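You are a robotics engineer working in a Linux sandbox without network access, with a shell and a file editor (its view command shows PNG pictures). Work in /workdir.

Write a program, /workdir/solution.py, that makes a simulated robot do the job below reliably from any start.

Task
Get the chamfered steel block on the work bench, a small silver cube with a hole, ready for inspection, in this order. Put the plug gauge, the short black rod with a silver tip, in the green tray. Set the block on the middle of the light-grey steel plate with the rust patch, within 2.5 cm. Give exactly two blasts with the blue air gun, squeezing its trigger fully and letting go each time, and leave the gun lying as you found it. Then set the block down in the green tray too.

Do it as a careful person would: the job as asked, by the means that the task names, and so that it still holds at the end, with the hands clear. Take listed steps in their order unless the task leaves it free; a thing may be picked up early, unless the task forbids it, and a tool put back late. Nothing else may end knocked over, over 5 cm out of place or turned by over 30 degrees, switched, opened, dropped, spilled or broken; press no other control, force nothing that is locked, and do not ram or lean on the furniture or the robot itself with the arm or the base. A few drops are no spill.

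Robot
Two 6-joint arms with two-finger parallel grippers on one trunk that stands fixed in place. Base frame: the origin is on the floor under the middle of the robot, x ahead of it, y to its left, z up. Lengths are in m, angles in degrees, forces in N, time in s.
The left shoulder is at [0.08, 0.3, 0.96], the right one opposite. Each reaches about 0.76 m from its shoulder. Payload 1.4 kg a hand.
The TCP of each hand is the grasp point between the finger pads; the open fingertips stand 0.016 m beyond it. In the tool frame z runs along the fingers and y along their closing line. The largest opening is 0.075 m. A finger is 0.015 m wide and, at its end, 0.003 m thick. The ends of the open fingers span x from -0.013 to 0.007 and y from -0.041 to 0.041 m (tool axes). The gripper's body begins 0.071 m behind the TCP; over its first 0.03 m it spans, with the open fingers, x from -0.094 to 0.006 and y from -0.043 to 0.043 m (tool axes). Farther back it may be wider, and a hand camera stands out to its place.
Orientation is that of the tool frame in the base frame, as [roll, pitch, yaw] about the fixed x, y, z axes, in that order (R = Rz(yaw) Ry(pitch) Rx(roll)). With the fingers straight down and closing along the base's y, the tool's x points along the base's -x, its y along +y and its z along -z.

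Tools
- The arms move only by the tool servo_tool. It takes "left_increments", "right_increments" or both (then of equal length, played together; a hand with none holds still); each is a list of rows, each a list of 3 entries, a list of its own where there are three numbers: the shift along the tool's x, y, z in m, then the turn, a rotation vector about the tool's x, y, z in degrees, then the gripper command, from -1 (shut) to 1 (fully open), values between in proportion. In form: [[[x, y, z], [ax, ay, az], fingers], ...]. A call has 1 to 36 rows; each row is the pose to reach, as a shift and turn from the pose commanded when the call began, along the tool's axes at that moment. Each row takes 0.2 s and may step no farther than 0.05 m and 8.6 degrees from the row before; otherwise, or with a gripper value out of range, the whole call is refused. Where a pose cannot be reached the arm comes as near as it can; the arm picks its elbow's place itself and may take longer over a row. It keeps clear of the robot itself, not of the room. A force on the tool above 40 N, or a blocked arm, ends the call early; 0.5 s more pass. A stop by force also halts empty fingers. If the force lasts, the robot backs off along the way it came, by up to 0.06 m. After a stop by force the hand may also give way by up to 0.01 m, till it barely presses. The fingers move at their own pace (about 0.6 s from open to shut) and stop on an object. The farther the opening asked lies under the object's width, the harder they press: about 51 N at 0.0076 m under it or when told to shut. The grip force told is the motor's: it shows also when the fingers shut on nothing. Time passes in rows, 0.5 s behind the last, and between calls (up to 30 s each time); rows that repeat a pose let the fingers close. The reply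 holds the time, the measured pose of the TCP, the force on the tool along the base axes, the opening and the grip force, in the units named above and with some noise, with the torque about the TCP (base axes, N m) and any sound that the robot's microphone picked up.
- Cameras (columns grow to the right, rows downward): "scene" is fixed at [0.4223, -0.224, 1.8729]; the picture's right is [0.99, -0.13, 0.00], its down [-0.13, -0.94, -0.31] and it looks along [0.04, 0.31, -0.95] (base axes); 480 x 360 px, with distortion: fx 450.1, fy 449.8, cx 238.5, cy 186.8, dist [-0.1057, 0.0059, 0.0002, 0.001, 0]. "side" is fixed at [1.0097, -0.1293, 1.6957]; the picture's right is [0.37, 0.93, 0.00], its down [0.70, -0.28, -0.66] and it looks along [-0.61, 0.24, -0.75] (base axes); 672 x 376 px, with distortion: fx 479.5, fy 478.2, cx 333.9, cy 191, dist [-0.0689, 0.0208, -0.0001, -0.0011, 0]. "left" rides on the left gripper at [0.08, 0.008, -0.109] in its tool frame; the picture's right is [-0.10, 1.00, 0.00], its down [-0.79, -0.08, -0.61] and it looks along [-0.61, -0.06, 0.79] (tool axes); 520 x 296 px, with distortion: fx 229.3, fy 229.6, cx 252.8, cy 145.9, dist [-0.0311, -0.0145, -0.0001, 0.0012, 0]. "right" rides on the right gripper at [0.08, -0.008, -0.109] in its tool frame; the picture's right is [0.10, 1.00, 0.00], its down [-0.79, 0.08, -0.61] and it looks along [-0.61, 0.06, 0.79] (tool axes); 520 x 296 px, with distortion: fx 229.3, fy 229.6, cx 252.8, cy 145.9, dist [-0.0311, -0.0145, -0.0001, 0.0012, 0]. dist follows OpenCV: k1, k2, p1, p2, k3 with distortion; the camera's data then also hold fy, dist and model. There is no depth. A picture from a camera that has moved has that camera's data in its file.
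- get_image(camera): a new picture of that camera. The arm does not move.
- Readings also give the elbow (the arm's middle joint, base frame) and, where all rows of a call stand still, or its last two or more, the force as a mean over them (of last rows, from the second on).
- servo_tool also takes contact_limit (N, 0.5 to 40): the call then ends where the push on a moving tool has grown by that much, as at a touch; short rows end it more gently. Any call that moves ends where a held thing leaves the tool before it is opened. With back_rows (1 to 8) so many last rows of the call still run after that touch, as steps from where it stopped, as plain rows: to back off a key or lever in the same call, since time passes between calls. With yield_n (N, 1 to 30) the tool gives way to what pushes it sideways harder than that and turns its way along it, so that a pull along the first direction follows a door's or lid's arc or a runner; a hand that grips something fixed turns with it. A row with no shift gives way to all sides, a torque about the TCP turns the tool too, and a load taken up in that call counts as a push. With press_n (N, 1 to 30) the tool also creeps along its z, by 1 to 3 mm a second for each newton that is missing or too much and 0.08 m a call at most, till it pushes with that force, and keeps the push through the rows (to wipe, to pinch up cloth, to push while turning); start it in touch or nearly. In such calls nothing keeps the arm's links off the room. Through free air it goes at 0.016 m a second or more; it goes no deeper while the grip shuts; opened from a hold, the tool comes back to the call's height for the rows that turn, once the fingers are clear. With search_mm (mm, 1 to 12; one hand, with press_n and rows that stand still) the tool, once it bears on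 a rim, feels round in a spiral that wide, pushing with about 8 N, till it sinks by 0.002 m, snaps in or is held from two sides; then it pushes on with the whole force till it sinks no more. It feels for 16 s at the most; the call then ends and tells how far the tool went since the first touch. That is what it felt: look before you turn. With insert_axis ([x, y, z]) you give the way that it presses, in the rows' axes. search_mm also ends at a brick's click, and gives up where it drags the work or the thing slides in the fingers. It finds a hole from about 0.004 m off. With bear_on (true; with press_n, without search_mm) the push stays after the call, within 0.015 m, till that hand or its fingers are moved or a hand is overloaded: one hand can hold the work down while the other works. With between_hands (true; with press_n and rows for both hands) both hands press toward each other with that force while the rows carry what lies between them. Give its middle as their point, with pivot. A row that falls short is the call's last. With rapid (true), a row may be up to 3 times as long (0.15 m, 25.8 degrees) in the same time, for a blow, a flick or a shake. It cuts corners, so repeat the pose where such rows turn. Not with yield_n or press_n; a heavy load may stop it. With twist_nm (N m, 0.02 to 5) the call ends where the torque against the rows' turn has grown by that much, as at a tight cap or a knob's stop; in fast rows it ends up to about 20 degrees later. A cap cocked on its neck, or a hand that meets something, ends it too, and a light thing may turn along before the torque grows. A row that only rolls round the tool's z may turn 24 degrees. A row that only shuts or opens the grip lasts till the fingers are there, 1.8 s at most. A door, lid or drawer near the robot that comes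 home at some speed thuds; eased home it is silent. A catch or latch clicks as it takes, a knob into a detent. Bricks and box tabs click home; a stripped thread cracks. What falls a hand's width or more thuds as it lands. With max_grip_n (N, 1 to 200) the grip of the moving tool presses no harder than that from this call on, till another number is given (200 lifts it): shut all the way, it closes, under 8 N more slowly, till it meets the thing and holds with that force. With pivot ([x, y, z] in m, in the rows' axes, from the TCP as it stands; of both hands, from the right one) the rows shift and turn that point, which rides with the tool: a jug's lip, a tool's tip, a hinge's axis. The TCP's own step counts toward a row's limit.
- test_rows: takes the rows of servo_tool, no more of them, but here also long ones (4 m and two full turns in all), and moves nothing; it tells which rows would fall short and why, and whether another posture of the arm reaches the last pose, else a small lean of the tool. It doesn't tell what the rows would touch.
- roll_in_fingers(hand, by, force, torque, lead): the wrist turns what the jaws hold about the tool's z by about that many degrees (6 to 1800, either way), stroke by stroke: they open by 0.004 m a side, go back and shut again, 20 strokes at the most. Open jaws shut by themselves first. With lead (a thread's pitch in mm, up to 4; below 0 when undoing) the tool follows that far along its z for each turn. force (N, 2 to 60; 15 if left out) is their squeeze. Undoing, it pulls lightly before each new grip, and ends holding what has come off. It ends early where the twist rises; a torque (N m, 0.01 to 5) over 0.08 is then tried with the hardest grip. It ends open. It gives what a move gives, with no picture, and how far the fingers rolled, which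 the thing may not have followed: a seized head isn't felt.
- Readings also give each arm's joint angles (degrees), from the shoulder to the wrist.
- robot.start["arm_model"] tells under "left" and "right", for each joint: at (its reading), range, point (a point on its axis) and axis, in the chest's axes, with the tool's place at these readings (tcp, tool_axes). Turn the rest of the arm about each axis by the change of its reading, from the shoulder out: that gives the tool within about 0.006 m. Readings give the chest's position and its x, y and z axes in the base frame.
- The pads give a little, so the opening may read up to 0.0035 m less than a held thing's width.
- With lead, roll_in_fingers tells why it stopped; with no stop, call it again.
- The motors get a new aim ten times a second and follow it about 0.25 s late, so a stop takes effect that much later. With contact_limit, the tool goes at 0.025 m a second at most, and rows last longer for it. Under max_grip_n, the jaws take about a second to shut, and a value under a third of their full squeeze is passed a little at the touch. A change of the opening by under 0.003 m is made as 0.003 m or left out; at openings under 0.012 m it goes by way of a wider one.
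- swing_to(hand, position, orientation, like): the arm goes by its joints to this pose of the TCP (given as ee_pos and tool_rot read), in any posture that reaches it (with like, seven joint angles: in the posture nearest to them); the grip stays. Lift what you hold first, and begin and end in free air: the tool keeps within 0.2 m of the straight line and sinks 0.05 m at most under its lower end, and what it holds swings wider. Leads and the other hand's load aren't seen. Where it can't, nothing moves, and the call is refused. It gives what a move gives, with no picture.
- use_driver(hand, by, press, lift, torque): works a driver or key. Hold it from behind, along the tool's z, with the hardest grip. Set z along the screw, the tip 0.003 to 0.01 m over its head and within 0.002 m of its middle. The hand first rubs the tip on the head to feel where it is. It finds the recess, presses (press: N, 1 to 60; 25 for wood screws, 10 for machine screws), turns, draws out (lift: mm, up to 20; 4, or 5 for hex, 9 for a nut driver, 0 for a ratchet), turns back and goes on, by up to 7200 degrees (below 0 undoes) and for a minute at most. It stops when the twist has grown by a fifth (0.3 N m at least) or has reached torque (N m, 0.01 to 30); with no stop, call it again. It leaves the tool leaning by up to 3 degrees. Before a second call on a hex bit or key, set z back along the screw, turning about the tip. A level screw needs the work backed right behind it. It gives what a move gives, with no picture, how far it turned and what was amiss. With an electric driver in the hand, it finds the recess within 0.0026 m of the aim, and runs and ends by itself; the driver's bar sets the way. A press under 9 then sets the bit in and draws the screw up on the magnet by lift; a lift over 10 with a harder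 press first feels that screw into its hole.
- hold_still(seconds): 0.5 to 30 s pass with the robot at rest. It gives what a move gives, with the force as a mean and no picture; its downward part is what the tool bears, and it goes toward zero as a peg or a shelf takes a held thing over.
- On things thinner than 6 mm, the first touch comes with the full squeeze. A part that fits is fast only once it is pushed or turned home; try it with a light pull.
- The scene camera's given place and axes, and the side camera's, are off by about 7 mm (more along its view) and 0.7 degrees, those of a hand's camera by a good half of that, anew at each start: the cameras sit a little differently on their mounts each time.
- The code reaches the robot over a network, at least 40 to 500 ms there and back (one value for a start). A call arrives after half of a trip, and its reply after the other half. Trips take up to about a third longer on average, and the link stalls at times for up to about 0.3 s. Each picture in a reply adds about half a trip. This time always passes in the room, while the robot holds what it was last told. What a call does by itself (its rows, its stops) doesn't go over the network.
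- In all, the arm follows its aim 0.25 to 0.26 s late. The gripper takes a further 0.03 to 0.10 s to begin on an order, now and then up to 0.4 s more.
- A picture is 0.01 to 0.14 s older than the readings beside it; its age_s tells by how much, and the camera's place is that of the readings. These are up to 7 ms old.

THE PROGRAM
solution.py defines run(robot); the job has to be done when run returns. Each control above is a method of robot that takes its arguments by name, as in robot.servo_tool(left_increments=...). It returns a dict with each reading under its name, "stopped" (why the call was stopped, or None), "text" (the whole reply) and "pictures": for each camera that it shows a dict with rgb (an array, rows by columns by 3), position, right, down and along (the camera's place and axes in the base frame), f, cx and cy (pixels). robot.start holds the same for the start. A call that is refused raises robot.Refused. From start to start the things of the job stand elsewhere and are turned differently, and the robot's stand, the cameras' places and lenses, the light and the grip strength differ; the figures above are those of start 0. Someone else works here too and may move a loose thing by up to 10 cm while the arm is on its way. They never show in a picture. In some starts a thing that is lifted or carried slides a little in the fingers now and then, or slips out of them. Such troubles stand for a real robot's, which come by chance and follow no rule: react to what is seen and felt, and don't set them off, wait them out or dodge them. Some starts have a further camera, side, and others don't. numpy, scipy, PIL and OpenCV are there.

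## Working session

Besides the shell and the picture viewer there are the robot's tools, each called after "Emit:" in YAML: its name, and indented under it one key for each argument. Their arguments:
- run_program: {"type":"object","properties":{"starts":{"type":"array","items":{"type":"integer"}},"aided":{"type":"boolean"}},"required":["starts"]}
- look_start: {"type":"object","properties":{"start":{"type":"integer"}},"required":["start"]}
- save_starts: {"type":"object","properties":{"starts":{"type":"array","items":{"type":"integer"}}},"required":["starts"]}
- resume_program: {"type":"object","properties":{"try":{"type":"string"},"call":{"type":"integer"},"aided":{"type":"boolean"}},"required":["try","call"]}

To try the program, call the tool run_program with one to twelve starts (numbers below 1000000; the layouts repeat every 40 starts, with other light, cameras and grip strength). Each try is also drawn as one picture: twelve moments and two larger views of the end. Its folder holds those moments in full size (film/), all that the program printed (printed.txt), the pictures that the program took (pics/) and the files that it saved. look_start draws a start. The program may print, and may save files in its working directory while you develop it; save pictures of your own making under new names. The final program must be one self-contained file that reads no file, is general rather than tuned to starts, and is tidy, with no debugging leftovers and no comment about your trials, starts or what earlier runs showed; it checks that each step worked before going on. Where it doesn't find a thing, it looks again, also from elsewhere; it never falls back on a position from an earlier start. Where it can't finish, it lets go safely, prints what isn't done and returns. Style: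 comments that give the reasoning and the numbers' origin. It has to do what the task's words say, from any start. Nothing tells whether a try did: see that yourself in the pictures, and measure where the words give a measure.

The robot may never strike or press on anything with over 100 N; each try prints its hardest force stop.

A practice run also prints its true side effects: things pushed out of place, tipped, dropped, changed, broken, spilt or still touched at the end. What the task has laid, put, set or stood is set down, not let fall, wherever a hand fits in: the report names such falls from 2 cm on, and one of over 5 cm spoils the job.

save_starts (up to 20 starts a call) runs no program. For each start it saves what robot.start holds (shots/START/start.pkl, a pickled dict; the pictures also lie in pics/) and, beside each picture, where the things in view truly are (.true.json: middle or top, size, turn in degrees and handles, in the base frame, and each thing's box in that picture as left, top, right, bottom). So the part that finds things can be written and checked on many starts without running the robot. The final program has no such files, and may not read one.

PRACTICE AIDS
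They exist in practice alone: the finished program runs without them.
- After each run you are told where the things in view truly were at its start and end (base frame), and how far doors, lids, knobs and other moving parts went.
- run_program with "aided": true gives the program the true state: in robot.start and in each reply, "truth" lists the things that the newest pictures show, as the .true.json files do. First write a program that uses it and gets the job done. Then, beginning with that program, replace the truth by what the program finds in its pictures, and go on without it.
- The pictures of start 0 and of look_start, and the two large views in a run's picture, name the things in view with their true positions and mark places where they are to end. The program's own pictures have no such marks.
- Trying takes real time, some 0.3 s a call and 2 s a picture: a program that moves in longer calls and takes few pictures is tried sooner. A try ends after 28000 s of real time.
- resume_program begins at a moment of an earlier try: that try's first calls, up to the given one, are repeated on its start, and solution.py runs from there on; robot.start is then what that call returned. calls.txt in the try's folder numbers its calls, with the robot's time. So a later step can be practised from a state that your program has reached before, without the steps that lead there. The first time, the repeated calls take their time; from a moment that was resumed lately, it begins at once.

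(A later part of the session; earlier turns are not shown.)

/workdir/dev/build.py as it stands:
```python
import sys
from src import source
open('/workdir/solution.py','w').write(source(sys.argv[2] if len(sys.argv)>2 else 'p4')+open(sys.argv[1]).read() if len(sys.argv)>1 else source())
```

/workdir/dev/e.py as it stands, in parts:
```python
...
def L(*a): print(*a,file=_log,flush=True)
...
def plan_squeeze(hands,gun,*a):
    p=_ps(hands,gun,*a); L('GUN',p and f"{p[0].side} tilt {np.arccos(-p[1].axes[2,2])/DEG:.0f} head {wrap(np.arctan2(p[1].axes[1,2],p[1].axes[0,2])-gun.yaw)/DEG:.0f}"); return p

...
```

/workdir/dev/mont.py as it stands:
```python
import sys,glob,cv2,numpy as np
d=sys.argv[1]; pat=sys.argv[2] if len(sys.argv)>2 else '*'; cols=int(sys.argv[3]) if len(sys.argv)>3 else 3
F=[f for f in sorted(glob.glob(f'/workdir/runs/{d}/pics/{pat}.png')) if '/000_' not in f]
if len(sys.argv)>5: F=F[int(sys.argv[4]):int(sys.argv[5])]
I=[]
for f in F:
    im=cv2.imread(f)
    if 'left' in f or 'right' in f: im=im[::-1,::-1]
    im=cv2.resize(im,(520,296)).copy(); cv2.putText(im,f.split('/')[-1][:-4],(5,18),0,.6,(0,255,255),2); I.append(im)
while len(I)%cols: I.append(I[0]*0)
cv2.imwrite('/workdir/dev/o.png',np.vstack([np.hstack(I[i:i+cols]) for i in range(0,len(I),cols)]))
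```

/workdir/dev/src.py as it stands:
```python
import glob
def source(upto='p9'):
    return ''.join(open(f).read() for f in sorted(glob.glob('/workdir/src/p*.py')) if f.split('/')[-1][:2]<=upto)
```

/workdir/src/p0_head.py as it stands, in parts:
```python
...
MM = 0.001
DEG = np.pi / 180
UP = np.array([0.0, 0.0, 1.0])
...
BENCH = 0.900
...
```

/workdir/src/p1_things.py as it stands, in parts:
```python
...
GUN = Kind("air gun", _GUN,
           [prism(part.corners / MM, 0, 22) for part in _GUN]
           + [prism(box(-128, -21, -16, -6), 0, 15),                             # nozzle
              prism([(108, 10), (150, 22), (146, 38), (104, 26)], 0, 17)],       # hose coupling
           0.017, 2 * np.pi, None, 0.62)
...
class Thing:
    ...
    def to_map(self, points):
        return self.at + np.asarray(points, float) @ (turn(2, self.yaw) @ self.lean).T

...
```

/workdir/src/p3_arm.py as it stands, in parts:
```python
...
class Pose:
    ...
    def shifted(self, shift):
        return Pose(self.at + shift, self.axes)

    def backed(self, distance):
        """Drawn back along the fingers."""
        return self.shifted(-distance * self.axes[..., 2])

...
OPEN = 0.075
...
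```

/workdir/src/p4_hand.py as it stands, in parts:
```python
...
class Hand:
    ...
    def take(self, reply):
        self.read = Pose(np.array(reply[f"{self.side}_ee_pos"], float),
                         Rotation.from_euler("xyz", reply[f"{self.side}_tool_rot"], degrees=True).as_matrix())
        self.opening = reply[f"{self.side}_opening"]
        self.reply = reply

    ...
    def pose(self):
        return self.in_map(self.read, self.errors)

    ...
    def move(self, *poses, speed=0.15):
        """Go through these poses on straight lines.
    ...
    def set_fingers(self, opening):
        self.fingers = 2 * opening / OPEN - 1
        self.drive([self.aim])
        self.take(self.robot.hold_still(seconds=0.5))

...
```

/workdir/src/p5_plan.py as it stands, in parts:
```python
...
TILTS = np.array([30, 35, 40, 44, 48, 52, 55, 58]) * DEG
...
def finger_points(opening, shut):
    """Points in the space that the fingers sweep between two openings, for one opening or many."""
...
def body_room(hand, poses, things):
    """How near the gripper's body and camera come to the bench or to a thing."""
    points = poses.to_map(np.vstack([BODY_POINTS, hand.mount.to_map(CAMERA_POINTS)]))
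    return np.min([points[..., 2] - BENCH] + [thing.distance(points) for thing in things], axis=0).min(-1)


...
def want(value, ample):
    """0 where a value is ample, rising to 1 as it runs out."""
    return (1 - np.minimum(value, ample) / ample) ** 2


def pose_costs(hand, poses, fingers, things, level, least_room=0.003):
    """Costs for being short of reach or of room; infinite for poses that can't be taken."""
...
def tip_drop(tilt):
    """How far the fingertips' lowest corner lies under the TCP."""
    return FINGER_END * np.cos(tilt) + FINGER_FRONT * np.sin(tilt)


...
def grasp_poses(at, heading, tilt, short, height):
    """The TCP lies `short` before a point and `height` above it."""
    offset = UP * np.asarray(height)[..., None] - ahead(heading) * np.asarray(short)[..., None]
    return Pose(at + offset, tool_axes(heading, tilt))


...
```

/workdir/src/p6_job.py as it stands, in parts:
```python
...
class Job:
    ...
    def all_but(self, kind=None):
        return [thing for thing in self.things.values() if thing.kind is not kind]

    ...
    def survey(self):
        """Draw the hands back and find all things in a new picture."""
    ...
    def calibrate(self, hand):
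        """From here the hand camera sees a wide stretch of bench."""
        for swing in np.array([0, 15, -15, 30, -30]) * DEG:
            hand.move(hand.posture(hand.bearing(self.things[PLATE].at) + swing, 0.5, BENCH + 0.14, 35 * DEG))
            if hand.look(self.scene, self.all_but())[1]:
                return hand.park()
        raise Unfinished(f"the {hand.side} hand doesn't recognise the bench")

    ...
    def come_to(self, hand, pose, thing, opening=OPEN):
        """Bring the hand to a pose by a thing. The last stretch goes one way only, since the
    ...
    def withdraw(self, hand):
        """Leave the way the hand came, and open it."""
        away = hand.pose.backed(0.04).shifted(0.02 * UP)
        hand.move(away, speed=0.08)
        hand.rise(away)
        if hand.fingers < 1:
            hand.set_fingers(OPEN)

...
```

View /workdir/start0/pics/000_scene.png

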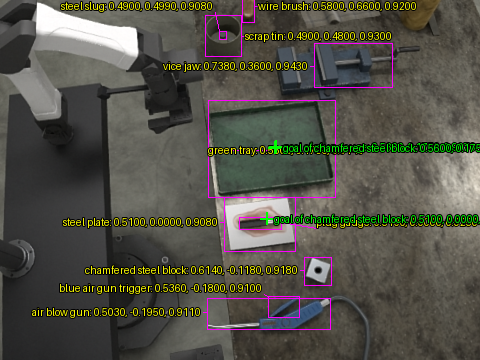

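```bash
cd /workdir/dev; cat > exp5.py <<'EOF'

def _gt(j,tag,h):
    r=j.robot.get_image(camera='scene')
    g=[t for t in r['truth'] if t['name']=='air blow gun']; tr=[t for t in r['truth'] if 'trigger' in t['name']]
    hd=np.arctan2(h.pose.axes[1,2],h.pose.axes[0,2])/DEG
    L('G',tag,g and (np.array(g[0]['centre'])*1000).round(1),g and g[0]['yaw'],g and g[0].get('tilt'),'hand head %.1f'%hd,'op %.1f'%(h.opening*1000),(h.pose.at*1000).round(1))
def run(robot):
    j=Job(robot); j.survey()
    hand,_=plan_squeeze(j.hands,j.things[GUN],j.all_but())
    j.calibrate(hand)
    for head,px,py in [(25,57,7),(25,45,2),(37,57,7),(48,57,7),(15,57,7)]:
        gun=j.things[GUN]
        tilt=TILTS
        poses=grasp_poses(gun.to_map([px*MM,py*MM,0]),gun.yaw+head*DEG+0*tilt,tilt,0.004,tip_drop(tilt)+0.003)
        c=pose_costs(hand,poses,finger_points(OPEN,0.04),j.all_but(GUN),BENCH)+4*want(body_room(hand,poses,[gun]),0.02)+((tilt-TILTS[0])/.4)**2
        if not np.isfinite(c.min()): L('G skip',head); continue
        L('G ---',head,px,py,'tilt',tilt[c.argmin()]/DEG,'gun',(gun.at*1000).round(),round(gun.yaw/DEG,1))
        try:
            j.come_to(hand,poses[c.argmin()],gun)
            _gt(j,'at   ',hand)
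            for i in range(2):
                hand.set_fingers(0); _gt(j,'shut ',hand)
                hand.set_fingers(OPEN); _gt(j,'open ',hand)
        except Upset as e: L('G',e)
        j.withdraw(hand); j.survey(); _gt(j,'away ',hand)
EOF
cat log.py exp5.py > e.py; python3 build.py e.py p9
```

```text
(no output)
```

Emit:
run_program:
  starts: [0,5,8]
  aided: true

```text
start 0: the program ran to its end; ended at 194 s after 147 calls; force stops 0; side effects: bench gun was pushed out of place; picture: runs/014_start0/film.png
truly, at the start (base frame, m): plug gauge middle [0.51, 0.0, 0.925], turned 180.0 degrees; green tray middle [0.56, 0.175, 0.914], turned -180.0 degrees; chamfered steel block middle [0.614, -0.118, 0.918], turned -118.0 degrees; steel plate middle [0.51, 0.0, 0.908], turned -90.0 degrees; blue air gun trigger middle [0.536, -0.18, 0.91], turned to -0.0 degrees (shut 0.0, open 14.0); green tray top [0.56, 0.175, 0.902], turned 179.0 degrees; air blow gun middle [0.503, -0.195, 0.911], turned -4.0 degrees; scrap tin middle [0.49, 0.48, 0.93], turned -180.0 degrees; steel slug middle [0.49, 0.499, 0.908], turned -180.0 degrees; wire brush middle [0.58, 0.66, 0.92], turned -100.0 degrees; vice jaw middle [0.738, 0.36, 0.943], slid to 0.0 (shut -0.03, open 0.052)
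truly, at the end (base frame, m): plug gauge middle [0.51, 0.0, 0.925], turned 180.0 degrees; green tray middle [0.56, 0.175, 0.914], turned -180.0 degrees; chamfered steel block middle [0.614, -0.118, 0.918], turned -118.0 degrees; steel plate middle [0.51, 0.0, 0.908], turned -90.0 degrees; blue air gun trigger middle [0.563, -0.258, 0.911], turned to -0.0 degrees (shut 0.0, open 14.0); green tray top [0.56, 0.175, 0.902], turned 179.0 degrees; scrap tin middle [0.49, 0.48, 0.93], turned -180.0 degrees; steel slug middle [0.49, 0.499, 0.908], turned -180.0 degrees; air blow gun middle [0.53, -0.243, 0.911], turned -52.0 degrees; wire brush middle [0.58, 0.66, 0.92], turned -100.0 degrees; vice jaw middle [0.738, 0.36, 0.943], slid to 0.0 (shut -0.03, open 0.052)
truly, parts that move: blue air gun trigger turns from 0 (shut) to 14 (open) degrees: -0 at the start, -0 to 14 on the way, -0 at the end; vice jaw slides from -30 (shut) to 52 (open) mm: 0 at the start, 0 to 0 on the way, 0 at the end

start 5: the program ran to its end; ended at 172 s after 147 calls; force stops 0; side effects: none; picture: runs/014_start5/film.png
truly, at the start (base frame, m): plug gauge middle [0.56, -0.05, 0.925], turned 180.0 degrees; green tray middle [0.61, 0.125, 0.914], turned -180.0 degrees; chamfered steel block middle [0.676, -0.159, 0.918], turned 173.0 degrees; steel plate middle [0.56, -0.05, 0.908], turned -90.0 degrees; blue air gun trigger middle [0.586, -0.23, 0.91], turned to -0.0 degrees (shut 0.0, open 14.0); green tray top [0.61, 0.125, 0.902], turned 179.0 degrees; steel slug middle [0.521, 0.43, 0.908], turned 180.0 degrees; steel slug middle [0.54, 0.411, 0.908], turned 180.0 degrees; scrap tin middle [0.54, 0.43, 0.93], turned -180.0 degrees; steel slug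 middle [0.54, 0.449, 0.908], turned -180.0 degrees; steel slug middle [0.559, 0.43, 0.908], turned 180.0 degrees; air blow gun middle [0.553, -0.245, 0.911], turned -4.0 degrees; wire brush middle [0.63, 0.61, 0.92], turned -100.0 degrees; vice jaw middle [0.788, 0.31, 0.943], slid to 0.0 (shut -0.03, open 0.052)
truly, at the end (base frame, m): plug gauge middle [0.56, -0.05, 0.925], turned 180.0 degrees; green tray middle [0.61, 0.125, 0.914], turned -180.0 degrees; chamfered steel block middle [0.676, -0.159, 0.918], turned 173.0 degrees; steel plate middle [0.56, -0.05, 0.908], turned -90.0 degrees; blue air gun trigger middle [0.573, -0.283, 0.91], turned to -0.0 degrees (shut 0.0, open 14.0); green tray top [0.61, 0.125, 0.902], turned 179.0 degrees; steel slug middle [0.521, 0.43, 0.908], turned 180.0 degrees; scrap tin middle [0.54, 0.43, 0.93], turned -180.0 degrees; steel slug middle [0.54, 0.411, 0.908], turned 180.0 degrees; steel slug middle [0.54, 0.449, 0.908], turned -180.0 degrees; steel slug middle [0.559, 0.43, 0.908], turned 180.0 degrees; air blow gun middle [0.537, -0.288, 0.911], turned -20.0 degrees; wire brush middle [0.63, 0.61, 0.92], turned -100.0 degrees
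truly, parts that move: blue air gun trigger turns from 0 (shut) to 14 (open) degrees: -0 at the start, -0 to 14 on the way, -0 at the end; vice jaw slides from -30 (shut) to 52 (open) mm: 0 at the start, 0 to 0 on the way, 0 at the end

start 8: the program ran to its end; ended at 179 s after 148 calls; force stops 0; side effects: bench gun was pushed out of place; picture: runs/014_start8/film.png
truly, at the start (base frame, m): plug gauge middle [0.56, 0.0, 0.925], turned 180.0 degrees; green tray middle [0.596, 0.174, 0.914], turned -177.0 degrees; chamfered steel block middle [0.71, -0.092, 0.918], turned 15.0 degrees; steel plate middle [0.56, 0.0, 0.908], turned -90.0 degrees; blue air gun trigger middle [0.586, -0.18, 0.91], turned to -0.0 degrees (shut 0.0, open 14.0); green tray top [0.596, 0.174, 0.902], turned -178.0 degrees; air blow gun middle [0.553, -0.195, 0.911], turned -4.0 degrees; steel slug middle [0.521, 0.48, 0.908], turned 180.0 degrees; steel slug middle [0.54, 0.461, 0.908], turned 180.0 degrees; scrap tin middle [0.54, 0.48, 0.93], turned -180.0 degrees; steel slug middle [0.54, 0.499, 0.908], turned -180.0 degrees; steel slug middle [0.559, 0.48, 0.908], turned 180.0 degrees
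truly, at the end (base frame, m): plug gauge middle [0.56, 0.0, 0.925], turned 180.0 degrees; green tray middle [0.596, 0.174, 0.914], turned -177.0 degrees; chamfered steel block middle [0.71, -0.092, 0.918], turned 15.0 degrees; steel plate middle [0.56, 0.0, 0.908], turned -90.0 degrees; blue air gun trigger middle [0.615, -0.264, 0.911], turned to -0.0 degrees (shut 0.0, open 14.0); green tray top [0.596, 0.174, 0.902], turned -178.0 degrees; steel slug middle [0.521, 0.48, 0.908], turned 180.0 degrees; scrap tin middle [0.54, 0.48, 0.93], turned -180.0 degrees; steel slug middle [0.54, 0.461, 0.908], turned 180.0 degrees; steel slug middle [0.54, 0.499, 0.908], turned -180.0 degrees; steel slug middle [0.559, 0.48, 0.908], turned 180.0 degrees; air blow gun middle [0.583, -0.247, 0.911], turned -56.0 degrees; wire brush middle [0.63, 0.66, 0.92], turned -100.0 degrees
truly, parts that move: blue air gun trigger turns from 0 (shut) to 14 (open) degrees: -0 at the start, -0 to 14 on the way, -0 at the end
```

```bash
cd /workdir/runs; for d in 014*; do echo $d; grep '^G' $d/log.txt | cut -c3-; done
```

```text
014_start0
N right tilt 30 head 37
--- 25 57 7 tilt 29.999999999999996 gun [ 490. -198.  900.] 354.0
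at    [ 503. -195.  911.] -4.0 0 hand head 18.8 op 75.0 [ 546.  -198.   922.9]
shut  [ 505. -191.  911.] -3.0 1 hand head 17.2 op 37.2 [ 551.4 -198.8  924.2]
open  [ 510. -194.  911.] -15.0 0 hand head 17.1 op 75.0 [ 549.9 -198.9  923.3]
shut  [ 504. -193.  911.] -6.0 2 hand head 16.4 op 36.3 [ 553.5 -202.   924.2]
open  [ 508. -199.  911.] -14.0 0 hand head 17.3 op 75.0 [ 550.9 -200.8  923.2]
away  [ 506. -197.  911.] -15.0 0 hand head -18.7 op 75.0 [ 344.7 -402.1 1058.8]
--- 25 45 2 tilt 29.999999999999996 gun [ 493. -200.  900.] 342.5
at    [ 506. -197.  911.] -15.0 0 hand head 7.8 op 75.0 [ 530.5 -212.1  920.4]
shut  [ 512. -199.  911.] -15.0 1 hand head 5.8 op 41.8 [ 538.  -216.8  922.1]
open  [ 515. -203.  911.] -21.0 0 hand head 7.0 op 75.0 [ 536.1 -215.5  920.5]
shut  [ 517. -199.  911.] -20.0 1 hand head 4.9 op 42.8 [ 539.7 -219.3  921.2]
open  [ 517. -203.  911.] -21.0 0 hand head 6.6 op 74.7 [ 538.5 -216.6  921.2]
away  [ 517. -203.  911.] -21.0 0 hand head -19.9 op 74.7 [ 345.1 -402.  1057.4]
--- 37 57 7 tilt 29.999999999999996 gun [ 504. -206.  900.] 336.5
at    [ 517. -203.  911.] -21.0 0 hand head 13.2 op 74.7 [ 554.4 -223.5  919.8]
shut  [ 518. -211.  912.] -12.0 1 hand head 11.6 op 38.1 [ 561.6 -227.1  922. ]
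open  [ 520. -216.  911.] -21.0 0 hand head 12.3 op 75.0 [ 560.2 -226.   921.6]
shut  [ 515. -213.  911.] -12.0 1 hand head 10.3 op 37.2 [ 563.1 -229.2  923.1]
open  [ 519. -220.  911.] -20.0 0 hand head 11.2 op 75.0 [ 561.6 -227.9  922.3]
away  [ 517. -219.  911.] -21.0 0 hand head -18.5 op 75.0 [ 346.2 -399.7 1056.7]
--- 48 57 7 tilt 29.999999999999996 gun [ 504. -223.  900.] 337.0
at    [ 517. -219.  911.] -21.0 0 hand head 25.2 op 75.0 [ 554.5 -240.2  921.2]
shut  [ 510. -243.  911.] 2.0 2 hand head 23.0 op 36.3 [ 561.3 -242.4  922.8]
open  [ 516. -247.  911.] -7.0 0 hand head 23.5 op 75.0 [ 561.1 -241.7  922.7]
shut  [ 508. -244.  911.] 0.0 1 hand head 21.7 op 35.7 [ 563.  -244.4  923.1]
open  [ 512. -250.  911.] -8.0 0 hand head 22.4 op 74.7 [ 560.6 -244.   922.5]
away  [ 504. -245.  911.] -10.0 0 hand head -19.2 op 74.7 [ 346.1 -405.1 1056.9]
--- 15 57 7 tilt 29.999999999999996 gun [ 491. -249.  900.] 347.0
at    [ 504. -245.  911.] -10.0 0 hand head 1.7 op 74.7 [ 545.  -253.8  921.4]
shut  [ 508. -243.  911.] -11.0 2 hand head 1.0 op 38.1 [ 552.6 -258.4  923.8]
open  [ 516. -246.  911.] -26.0 0 hand head 1.1 op 75.0 [ 551.4 -258.1  923.5]
shut  [ 516. -237.  911.] -24.0 1 hand head -0.4 op 38.4 [ 554.4 -262.8  924.3]
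open  [ 521. -242.  911.] -34.0 0 hand head 0.3 op 75.0 [ 553.5 -261.4  923.5]
away  [ 530. -243.  911.] -52.0 0 hand head -19.8 op 75.0 [ 345.9 -400.7 1057. ]
014_start5
N right tilt 35 head 37
--- 25 57 7 tilt 29.999999999999996 gun [ 556. -241.  900.] 357.8
at    [ 553. -245.  911.] -4.0 0 hand head 22.6 op 75.0 [ 609.3 -238.1  921.9]
shut  [ 553. -242.  911.] -2.0 1 hand head 21.2 op 37.6 [ 614.5 -239.8  921.1]
open  [ 558. -244.  911.] -14.0 0 hand head 21.3 op 74.8 [ 613.7 -239.8  920.6]
shut  [ 553. -248.  911.] -2.0 2 hand head 19.9 op 36.4 [ 618.7 -243.5  921.8]
open  [ 558. -251.  911.] -12.0 0 hand head 20.7 op 74.6 [ 617.7 -242.4  921.4]
away  [ 550. -244.  911.] -16.0 0 hand head -20.3 op 74.4 [ 345.2 -401.5 1056.2]
--- 25 45 2 tilt 29.999999999999996 gun [ 554. -246.  900.] 349.8
at    [ 550. -244.  911.] -16.0 0 hand head 15.0 op 74.4 [ 594.  -253.4  919.9]
shut  [ 552. -247.  911.] -12.0 2 hand head 12.2 op 40.2 [ 601.5 -256.5  921.9]
open  [ 557. -253.  911.] -20.0 0 hand head 12.8 op 75.0 [ 599.4 -255.9  921.1]
shut  [ 552. -251.  911.] -10.0 1 hand head 11.7 op 39.6 [ 603.5 -258.6  921.7]
open  [ 557. -254.  911.] -19.0 0 hand head 12.8 op 74.8 [ 601.1 -256.2  921.1]
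away  [ 554. -252.  911.] -21.0 0 hand head -20.2 op 74.8 [ 342.3 -403.2 1058.8]
--- 37 57 7 tilt 29.999999999999996 gun [ 555. -253.  900.] 344.3
at    [ 554. -252.  911.] -21.0 0 hand head 21.1 op 74.8 [ 607.7 -262.8  920.3]
shut  [ 553. -266.  911.] -4.0 2 hand head 18.5 op 36.8 [ 617.3 -265.7  923.1]
open  [ 556. -271.  911.] -13.0 0 hand head 19.5 op 74.8 [ 612.9 -265.6  921. ]
shut  [ 551. -267.  911.] -4.0 1 hand head 18.7 op 36.4 [ 616.  -266.4  920.8]
open  [ 556. -272.  911.] -14.0 0 hand head 18.8 op 74.6 [ 615.3 -267.1  920.9]
away  [ 547. -267.  911.] -16.0 0 hand head -21.5 op 74.4 [ 350.6 -406.1 1060.2]
--- 48 57 7 tilt 29.999999999999996 gun [ 549. -268.  900.] 348.8
at    [ 547. -267.  911.] -16.0 0 hand head 37.1 op 74.4 [ 600.2 -274.5  918.6]
shut  [ 545. -297.  911.] 12.0 0 hand head 34.0 op 36.2 [ 609.6 -277.1  919.2]
open  [ 552. -297.  911.] -2.0 0 hand head 32.4 op 75.0 [ 612.5 -279.6  920.6]
shut  [ 541. -303.  911.] 12.0 1 hand head 32.8 op 34.4 [ 611.3 -279.7  921. ]
open  [ 545. -306.  911.] 5.0 0 hand head 35.2 op 74.6 [ 606.4 -277.5  919.5]
away  [ 532. -298.  911.] 0.0 0 hand head -21.2 op 74.4 [ 346.2 -404.3 1060. ]
--- 15 57 7 tilt 29.999999999999996 gun [ 536. -295.  900.] 360.8
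at    [ 532. -298.  911.] 0.0 0 hand head 15.2 op 74.4 [ 588.5 -288.9  922.4]
shut  [ 536. -293.  912.] 0.0 2 hand head 13.5 op 37.6 [ 597.7 -290.4  925.1]
open  [ 542. -296.  911.] -13.0 0 hand head 14.2 op 74.6 [ 593.7 -289.9  921.8]
shut  [ 539. -288.  911.] -10.0 1 hand head 12.2 op 38.2 [ 597.2 -294.8  923.1]
open  [ 543. -293.  911.] -17.0 0 hand head 13.8 op 75.0 [ 595.1 -291.3  922.5]
away  [ 537. -288.  911.] -20.0 0 hand head -20.4 op 75.0 [ 343.6 -403.9 1054.1]
014_start8
N right tilt 35 head 37
--- 25 57 7 tilt 35.0 gun [ 551. -201.  900.] 357.8
at    [ 553. -195.  911.] -4.0 0 hand head 22.1 op 75.0 [ 607.9 -197.1  921.6]
shut  [ 555. -192.  911.] -3.0 1 hand head 21.0 op 37.7 [ 612.6 -198.7  922.4]
open  [ 560. -197.  911.] -12.0 0 hand head 20.9 op 74.8 [ 611.6 -198.5  920.8]
shut  [ 552. -198.  911.] -2.0 2 hand head 19.4 op 36.4 [ 613.3 -201.5  921.6]
open  [ 556. -200.  911.] -11.0 0 hand head 20.5 op 75.0 [ 610.8 -199.8  920.5]
away  [ 551. -196.  911.] -14.0 0 hand head -20.5 op 75.0 [ 345.7 -405.  1058.5]
--- 25 45 2 tilt 29.999999999999996 gun [ 546. -198.  900.] 343.8
at    [ 551. -196.  911.] -14.0 0 hand head 8.6 op 75.0 [ 586.2 -209.6  920. ]
shut  [ 559. -200.  911.] -15.0 1 hand head 5.6 op 42.6 [ 595.2 -217.6  920.9]
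open  [ 562. -204.  911.] -21.0 0 hand head 7.9 op 74.6 [ 593.5 -211.9  920.6]
shut  [ 562. -197.  911.] -20.0 1 hand head 5.8 op 43.5 [ 594.2 -217.9  920.4]
open  [ 563. -202.  911.] -22.0 0 hand head 7.5 op 74.6 [ 591.6 -212.6  919.8]
away  [ 563. -202.  911.] -22.0 0 hand head -20.1 op 74.6 [ 345.  -401.9 1056.8]
--- 37 57 7 tilt 35.0 gun [ 559. -204.  900.] 335.8
at    [ 563. -202.  911.] -22.0 0 hand head 13.0 op 74.6 [ 607.8 -221.1  919.2]
shut  [ 562. -210.  912.] -11.0 2 hand head 10.8 op 37.9 [ 616.5 -225.7  922.7]
open  [ 566. -215.  911.] -20.0 0 hand head 11.7 op 75.0 [ 613.9 -224.   921.6]
shut  [ 562. -209.  911.] -13.0 2 hand head 10.2 op 37.7 [ 618.  -226.1  922.9]
open  [ 566. -213.  911.] -21.0 0 hand head 11.3 op 74.8 [ 613.  -223.9  920.5]
away  [ 565. -213.  911.] -21.0 0 hand head -19.2 op 74.6 [ 345.5 -401.2 1060.5]
--- 48 57 7 tilt 35.0 gun [ 562. -215.  900.] 336.3
at    [ 565. -213.  911.] -21.0 0 hand head 24.0 op 74.6 [ 613.7 -233.9  917.8]
shut  [ 557. -237.  911.] 0.0 1 hand head 21.8 op 36.5 [ 619.3 -237.7  919.7]
open  [ 562. -241.  911.] -10.0 0 hand head 22.2 op 74.8 [ 617.6 -237.6  917.2]
shut  [ 553. -241.  911.] 1.0 1 hand head 21.5 op 35.3 [ 619.6 -238.7  919.2]
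open  [ 558. -244.  911.] -8.0 0 hand head 22.1 op 75.0 [ 618.8 -237.2  917.6]
away  [ 548. -239.  911.] -10.0 0 hand head -21.5 op 75.0 [ 346.3 -404.1 1061.1]
--- 15 57 7 tilt 29.999999999999996 gun [ 549. -241.  900.] 348.8
at    [ 548. -239.  911.] -10.0 0 hand head 3.7 op 75.0 [ 602.2 -244.3  921.2]
shut  [ 555. -234.  911.] -12.0 1 hand head 2.4 op 38.1 [ 610.  -249.5  923.3]
open  [ 561. -237.  911.] -26.0 0 hand head 2.8 op 75.0 [ 605.1 -248.4  917.5]
shut  [ 561. -232.  912.] -21.0 1 hand head 0.2 op 39.3 [ 609.7 -254.5  919.6]
open  [ 564. -236.  911.] -28.0 0 hand head 2.2 op 75.0 [ 606.1 -249.9  918.4]
away  [ 583. -247.  911.] -56.0 0 hand head -19.3 op 75.0 [ 345.3 -403.1 1058.8]
```

```bash
cd /workdir/runs; for d in 013_start{5,8,11}; do echo $d; grep -A26 '^GUN' $d/log.txt | grep -v TRUTH | cut -c1-170; done
```

```text
013_start5
GUN right tilt 35 head 37
  move r t217.7 at [ 572.8 -269.1 1031.5] tilt 35.3 lead [-1.  1. -1.] op 74.8  err [-0.6 -4.6  1.5] 1.3
  move r t218.9 at [ 572.8 -263.6  978.5] tilt 33.5 lead [-0.  1. 10.] op 74.8  err [ -0.7   0.9 -11.3] 1.8
 look True 336 [ 0.4 -0.6  0.4] [-2.  0.  6.]
 fit air gun [1. 0. 0.] 0 s0.65
  move r t222.2 at [ 595.5 -247.8  970.3] tilt 36.9 lead [-1. -2. -8.] op 74.8  err [ 0.8  2.  17.4] 2.1
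 look True 305 [-0.3 -0.7  1.7] [-2.  0.  7.]
 fit air gun [ 0. -1.  0.] 0 s0.59
  move r t225.9 at [ 601.3 -245.   935.4] tilt 34.7 lead [ 1. -1. -5.] op 74.8  err [-1.9 -1.1 -2.7] 0.4
  move r t226.9 at [ 607.9 -240.4  925. ] tilt 34.5 lead [ 2. -0. -1.] op 74.8  err [-1.  -0.5 -3.3] 0.6
  move r t227.8 at [ 612.8 -236.8  921.5] tilt 35.2 lead [ 3. -0. -3.] op 74.8  err [-0.7 -0.1  1.3] 0.2
  SOUND heard: click
 fingers 0 r t230.3 at [ 619.2 -239.6  923. ] tilt 35.9 lead [-4.  3. -5.] op 35.6  56.0 
 fingers 0.075 r t232.4 at [ 619.1 -239.3  923. ] tilt 35.9 lead [-3.  2. -5.] op 75.0  0.1 
  SOUND heard: click
 fingers 0 r t235.3 at [ 623.3 -240.6  924.7] tilt 36.7 lead [-8.  4. -6.] op 33.6  56.1 
 fingers 0.075 r t237.9 at [ 620.9 -239.4  923.8] tilt 36.3 lead [-5.  3. -5.] op 75.0  0.1 
  move r t239.3 at [ 595.8 -244.9  957.4] tilt 34.1 lead [-0. -5. 14.] op 75.0  err [ -5.2   7.3 -18.6] 3.0
  move r t240.3 at [ 601.6 -252.6  978.9] tilt 36.3 lead [-1. -5. 11.] op 75.0  err [ 0.7 -0.4  2.8] 0.2
  move r t243.5 at [ 345.1 -405.2 1060.5] tilt 16.3 lead [-4. -2.  0.] op 75.0  err [ 3.2 -2.8 10.5] 1.8
SURVEY plate [558. -48. 900.] 1 s0.87 | tray [608. 130. 900.] 1 s0.77 | air gun [ 549. -256.  900.] 351 s0.76 | plug gauge [656. 145. 904.] 346 s0.94 | block [562. -49. 9
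PLAN block tray left cost 1.1 tilt 44 grasp [-3.  2. 26.] spot [-60. -30.   4.] swing 9 open 75
  move l t249.3 at [ 505.1  -15.3 1036.2] tilt 44.4 lead [ 1. -0. -3.] op 74.8  err [-2.7  0.6  6.2] 1.0
  move l t250.3 at [ 508.   -17.9 1001.1] tilt 43.7 lead [ 1.  2. -1.] op 74.8  err [ 0.2 -2.  -2.1] 0.3
 look True 91 [ 0.9  2.4 -0.4] [2. 3. 1.]
 fit block [-2.  1.  0.] 0 s0.65
013_start8
GUN right tilt 35 head 37
  move r t182.7 at [ 568.3 -228.4 1034.7] tilt 35.2 lead [ 1.  2. -4.] op 74.9  err [-0.6 -4.4  4.7] 1.1
  move r t184.1 at [ 569.7 -223.6  979. ] tilt 33.8 lead [-0.  2.  7.] op 74.9  err [  0.7   0.4 -10.7] 1.5
 look True 306 [1.2 0.1 0.8] [-4. -1.  6.]
 fit air gun [1. 3. 0.] -2 s0.66
  move r t187.2 at [ 589.3 -208.7  966.1] tilt 36.2 lead [ 1.  1. -7.] op 74.9  err [-0.9  0.6 13.2] 1.5
 look True 288 [-0.1  0.7  0.5] [-4. -1.  6.]
 fit air gun [0. 2. 0.] -2 s0.61
  move r t190.8 at [ 599.8 -202.7  941.1] tilt 35.7 lead [ -0.   1. -10.] op 74.9  err [1.2 0.6 2.9] 0.8
  move r t191.9 at [ 603.1 -200.2  924.1] tilt 34.4 lead [ 1.  1. -6.] op 74.9  err [-1.2 -0.8 -4.2] 0.7
  move r t192.7 at [ 608.5 -196.4  919. ] tilt 34.6 lead [ 1.  2. -5.] op 74.9  err [-0.6 -0.2 -1.1] 0.4
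  SOUND heard: click
 fingers 0 r t195.3 at [ 616.  -199.6  921.1] tilt 35.5 lead [-6.  5. -7.] op 36.0  58.1 
 fingers 0.075 r t197.4 at [ 612.1 -199.4  919.5] tilt 34.8 lead [-2.  5. -5.] op 75.0  0.1 
  SOUND heard: click
 fingers 0 r t200.3 at [ 618.1 -199.9  921.6] tilt 35.9 lead [-8.  5. -7.] op 35.7  58.2 
 fingers 0.075 r t202.4 at [ 613.4 -199.   919.3] tilt 35.0 lead [-4.  4. -5.] op 74.8  0.3 
  move r t203.7 at [ 591.5 -205.7  957.3] tilt 33.5 lead [-1. -2. 10.] op 74.8  err [ -2.8   5.8 -14.8] 1.9
  move r t204.7 at [ 592.5 -212.3  970.9] tilt 34.6 lead [ 1. -1. 11.] op 74.8  err [-1.8 -0.7 -1.2] 0.7
  move r t207.9 at [ 347.4 -403.2 1060.4] tilt 16.3 lead [-4. -0.  1.] op 74.8  err [ 5.4 -0.7 10.4] 1.9
SURVEY plate [560.  -7. 900.] -0 s0.88 | tray [596. 164. 900.] 3 s0.65 | air gun [ 542. -207.  900.] 352 s0.68 | plug gauge [607.  91. 904.] 2 s0.93 | block [561.  -3. 91
PLAN block tray left cost 1.0 tilt 40 grasp [-4.  2. 26.] spot [-45.   0.   4.] swing 10 open 75
  move l t213.4 at [ 505.4   25.7 1035.6] tilt 40.5 lead [ 3. -3. -1.] op 74.6  err [-2.9  2.4  5.6] 0.7
  move l t214.4 at [ 511.    21.9 1012.8] tilt 40.4 lead [ 0. -1. -7.] op 74.6  err [ 2.7 -1.4  5.7] 0.4
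 look True 174 [-0.1  1.6  0.8] [-5.  2.  3.]
 fit block [-1.  0.  0.] -2 s0.64
013_start11
GUN right tilt 30 head 37
  move r t329.9 at [ 575.9 -212.  1040.5] tilt 31.9 lead [-2. -0. -6.] op 74.7  err [ 0.8 -3.  10.5] 2.3
  move r t331.3 at [ 575.2 -209.1  983.9] tilt 28.0 lead [-2. -0.  4.] op 74.7  err [  0.   -0.1 -10.1] 2.1
 look True 396 [-2.2  2.8 -1.6] [ 3. -1. -4.]
 fit air gun [3. 0. 0.] 2 s0.74
  move r t335.1 at [ 593.9 -198.6  966.5] tilt 31.2 lead [-1.  1. -6.] op 74.7  err [-0.6 -1.2 11.5] 1.3
 look True 369 [-0.1 -0.6  1.6] [ 3. -1. -4.]
 fit air gun [3. 0. 0.] 2 s0.69
  move r t339.2 at [ 601.6 -192.7  936.7] tilt 30.4 lead [-0.  1. -4.] op 74.7  err [-0.6  0.1 -2.7] 0.5
  move r t340.4 at [ 607.9 -189.7  927.7] tilt 29.8 lead [-1.  1. -2.] op 74.7  err [ 0.5  0.1 -1.3] 0.4
  move r t341.3 at [ 609.5 -188.1  920.1] tilt 29.4 lead [ 1.  2. -2.] op 74.7  err [-2.2 -0.9 -0.3] 0.7
  SOUND heard: click
 fingers 0 r t344.6 at [ 618.4 -190.5  922.1] tilt 30.5 lead [-8.  5. -4.] op 37.7  58.3 
 fingers 0.075 r t347.2 at [ 616.2 -190.9  921.3] tilt 30.1 lead [-5.  5. -3.] op 74.7  0.2 
  SOUND heard: click
 fingers 0 r t350.0 at [ 621.8 -191.3  922.4] tilt 31.2 lead [-11.   5.  -5.] op 36.3  58.2 
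 fingers 0.075 r t352.4 at [ 618.1 -190.8  920.9] tilt 30.5 lead [-7.  5. -3.] op 75.1  0.1 
  move r t353.9 at [ 593.7 -196.6  962.6] tilt 28.5 lead [-1.  1. 10.] op 75.1  err [ -6.6   3.9 -12.7] 2.3
  move r t354.9 at [ 599.2 -197.9  980.1] tilt 30.8 lead [ 0. -2.  5.] op 75.1  err [-1.   2.6  4.8] 0.4
  move r t358.2 at [ 343.6 -402.9 1053.6] tilt 15.8 lead [-1. -2.  2.] op 75.1  err [ 1.6 -0.4  3.6] 1.0
SURVEY plate [566.   5. 900.] -0 s0.89 | tray [658. 188. 900.] 173 s0.68 | air gun [ 550. -191.  900.] 345 s0.78 | plug gauge [619. 213. 904.] 328 s0.87 | block [575.  17
PLAN block tray left cost 1.4 tilt 40 grasp [-3.  3. 26.] spot [75. 30.  4.] swing 17 open 75
  move l t363.9 at [ 526.    59.8 1036.3] tilt 40.1 lead [ 0. -1. -9.] op 74.7  err [-4.5  4.1  6.3] 1.5
  move l t365.0 at [ 530.5   54.6 1012.5] tilt 40.2 lead [  0.   0. -15.] op 74.7  err [-0.  -1.1  5.4] 0.3
 look True 122 [ 1.7  2.7 -0.3] [-3.  3.  0.]
 fit block [-1.  2.  0.] 2 s0.68
```

```bash
cd /workdir/dev; ls ../runs/014_start8/pics | grep -c png; python3 mont.py 014_start8 '*_right' 3 1 7
```

```text
51
```

View /workdir/dev/o.png

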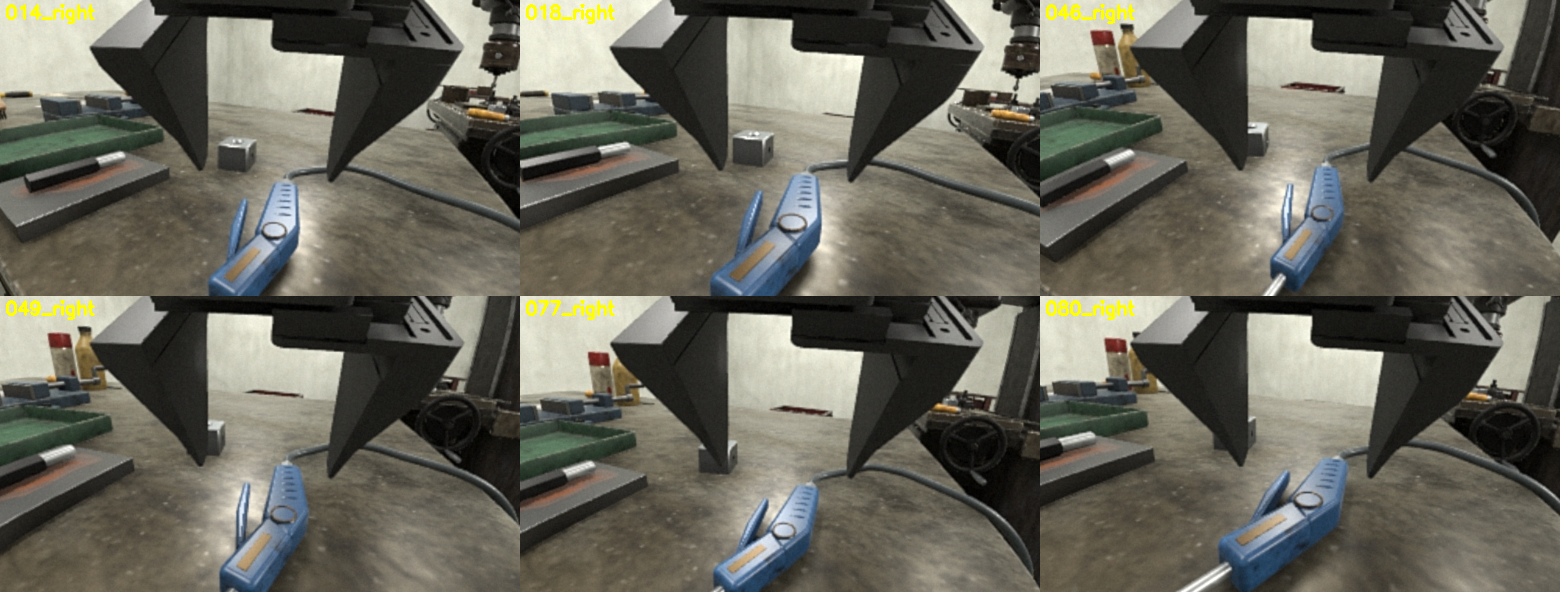

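```bash
cd /workdir/dev; cat > g1.py <<'EOF'
import sys,glob,cv2,numpy as np
I=[]
for d in sys.argv[1:]:
    F=sorted(glob.glob(f'/workdir/runs/{d}/pics/*_scene.png'))
    for f in F[-7:-1]:
        im=cv2.imread(f)[250:360,200:400]; im=cv2.resize(im,None,fx=2.5,fy=2.5,interpolation=cv2.INTER_CUBIC); cv2.putText(im,f[-13:-10],(5,18),0,.6,(0,255,255),2); I.append(im)
cv2.imwrite('o.png',np.vstack([np.hstack(I[i:i+3]) for i in range(0,len(I),3)]))
EOF
python3 g1.py 014_start8 014_start0; tail -22 ../runs/014_start8/log.txt | cut -c1-150
```

```text
  move r t149.9 at [ 581.4 -245.6  970.1] tilt 31.7 lead [-0.  1. -9.] op 75.0  err [-0.9  0.7 15.1] 1.7
 look True 381 [ 1.6  1.  -1. ] [-4. -1.  6.]
 fit air gun [-4. -2.  0.] 0 s0.67
  move r t153.5 at [ 590.3 -245.5  934.5] tilt 29.6 lead [ 1.  0. -4.] op 75.0  err [-1.   0.2 -4.9] 0.5
  move r t154.3 at [ 596.3 -244.9  928.2] tilt 29.7 lead [ 2. -0. -3.] op 75.0  err [-1.   0.5 -0.9] 0.4
  move r t155.1 at [ 602.2 -244.3  921.2] tilt 30.1 lead [ 2. -1. -4.] op 75.0  err [-0.1  0.7  0.9] 0.1
G at    [ 548. -239.  911.] -10.0 0 hand head 3.7 op 75.0 [ 602.2 -244.3  921.2]
  SOUND heard: click
 fingers 0 r t158.1 at [ 610.  -249.5  923.3] tilt 31.7 lead [-6.  4. -6.] op 38.1  58.6 
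G shut  [ 555. -234.  911.] -12.0 1 hand head 2.4 op 38.1 [ 610.  -249.5  923.3]
 fingers 0.075 r t160.2 at [ 605.1 -248.4  917.5] tilt 30.4 lead [-1.  3. -0.] op 75.0  0.0 
G open  [ 561. -237.  911.] -26.0 0 hand head 2.8 op 75.0 [ 605.1 -248.4  917.5]
  SOUND heard: click
 fingers 0 r t162.9 at [ 609.7 -254.5  919.6] tilt 31.5 lead [-6.  9. -2.] op 39.3  59.0 
G shut  [ 561. -232.  912.] -21.0 1 hand head 0.2 op 39.3 [ 609.7 -254.5  919.6]
 fingers 0.075 r t165.0 at [ 606.1 -249.9  918.4] tilt 30.6 lead [-2.  5. -1.] op 75.0  0.0 
G open  [ 564. -236.  911.] -28.0 0 hand head 2.2 op 75.0 [ 606.1 -249.9  918.4]
  move r t166.5 at [ 584.2 -248.9  962.8] tilt 29.1 lead [-0.  3.  9.] op 75.0  err [ -1.6   1.8 -10.1] 1.5
  move r t167.3 at [ 584.9 -249.1  972.3] tilt 30.3 lead [ 0.  1. 10.] op 75.0  err [-0.9  1.6 -0.6] 0.5
  move r t170.3 at [ 345.3 -403.1 1058.8] tilt 16.6 lead [-3.  2.  1.] op 75.0  err [ 3.3 -0.5  8.8] 1.6
SURVEY plate [560.  -7. 900.] 0 s0.88 | tray [596. 163. 900.] 3 s0.65 | air gun [ 579. -248.  900.] 300 s0.78 | plug gauge [558.  -7. 916.] -2 s0.94 |
G away  [ 583. -247.  911.] -56.0 0 hand head -19.3 op 75.0 [ 345.3 -403.1 1058.8]
```

View /workdir/dev/o.png

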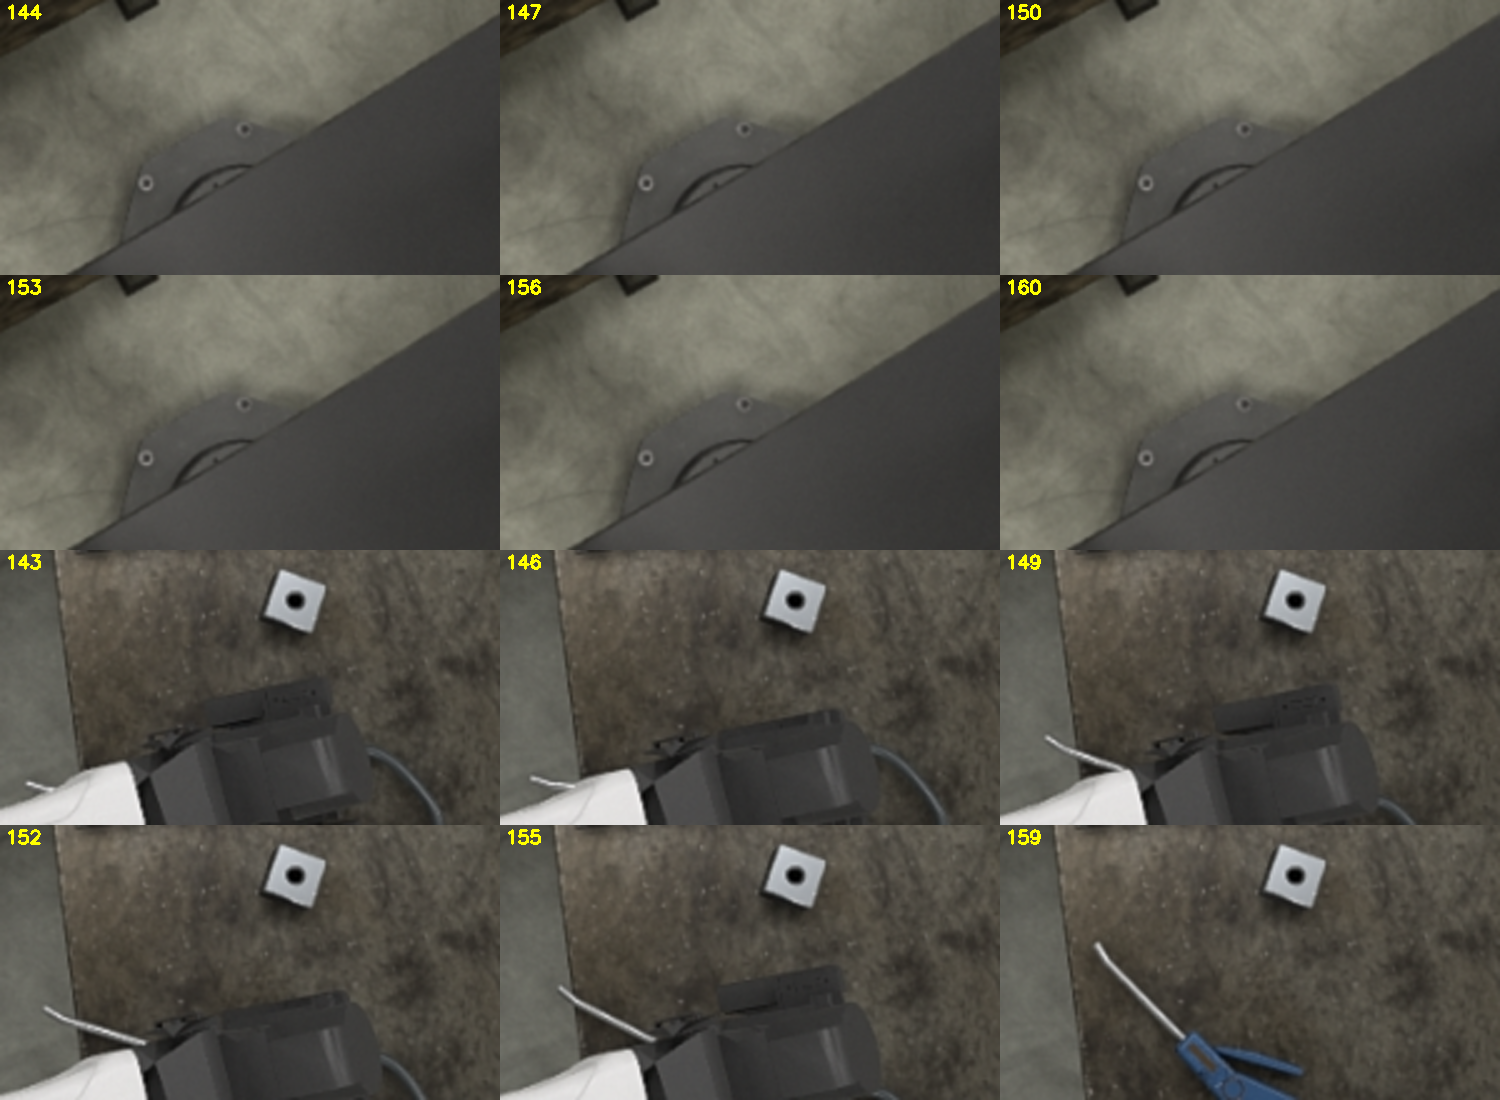

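```bash
cd /workdir/dev; cat > exp5.py <<'EOF'

def _gt(j,tag,h):
    r=j.robot.get_image(camera='scene')
    g=[t for t in r['truth'] if t['name']=='air blow gun']; tr=[t for t in r['truth'] if 'trigger' in t['name']]
    hd=np.arctan2(h.pose.axes[1,2],h.pose.axes[0,2])/DEG
    L('G',tag,g and (np.array(g[0]['centre'])*1000).round(1),g and g[0]['yaw'],g and g[0].get('tilt'),'hand head %.1f'%hd,'op %.1f'%(h.opening*1000),(h.pose.at*1000).round(1),'t',h.reply['t'])
def run(robot):
    j=Job(robot); j.survey()
    hand,_=plan_squeeze(j.hands,j.things[GUN],j.all_but())
    j.calibrate(hand)
    for head,px,py in [(37,57,7),(15,57,7),(15,57,7)]:
        gun=j.things[GUN]
        tilt=TILTS
        poses=grasp_poses(gun.to_map([px*MM,py*MM,0]),gun.yaw+head*DEG+0*tilt,tilt,0.004,tip_drop(tilt)+0.003)
        c=pose_costs(hand,poses,finger_points(OPEN,0.04),j.all_but(GUN),BENCH)+4*want(body_room(hand,poses,[gun]),0.02)+((tilt-TILTS[0])/.4)**2
        if not np.isfinite(c.min()): L('G skip',head); continue
        L('G ---',head,px,py,'tilt',tilt[c.argmin()]/DEG,'gun',(gun.at*1000).round(),round(gun.yaw/DEG,1))
        try:
            j.come_to(hand,poses[c.argmin()],gun)
            _gt(j,'at   ',hand)
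            for i in range(2):
                hand.set_fingers(0); _gt(j,'shut ',hand)
                hand.set_fingers(OPEN); _gt(j,'open ',hand)
            robot.get_image(camera=hand.side)
            for i in range(2):
                hand.take(robot.hold_still(seconds=3)); _gt(j,'wait ',hand)
            robot.get_image(camera=hand.side)
            p=hand.pose
            for u in (1/3,2/3,1):
                hand.move(p.backed(.04*u).shifted(.02*u*UP),speed=.08); _gt(j,'back ',hand)
            robot.get_image(camera=hand.side)
        except Upset as e: L('G',e)
        j.survey(); _gt(j,'away ',hand)
EOF
cat log.py exp5.py > e.py; python3 build.py e.py p9
```

```text
(no output)
```

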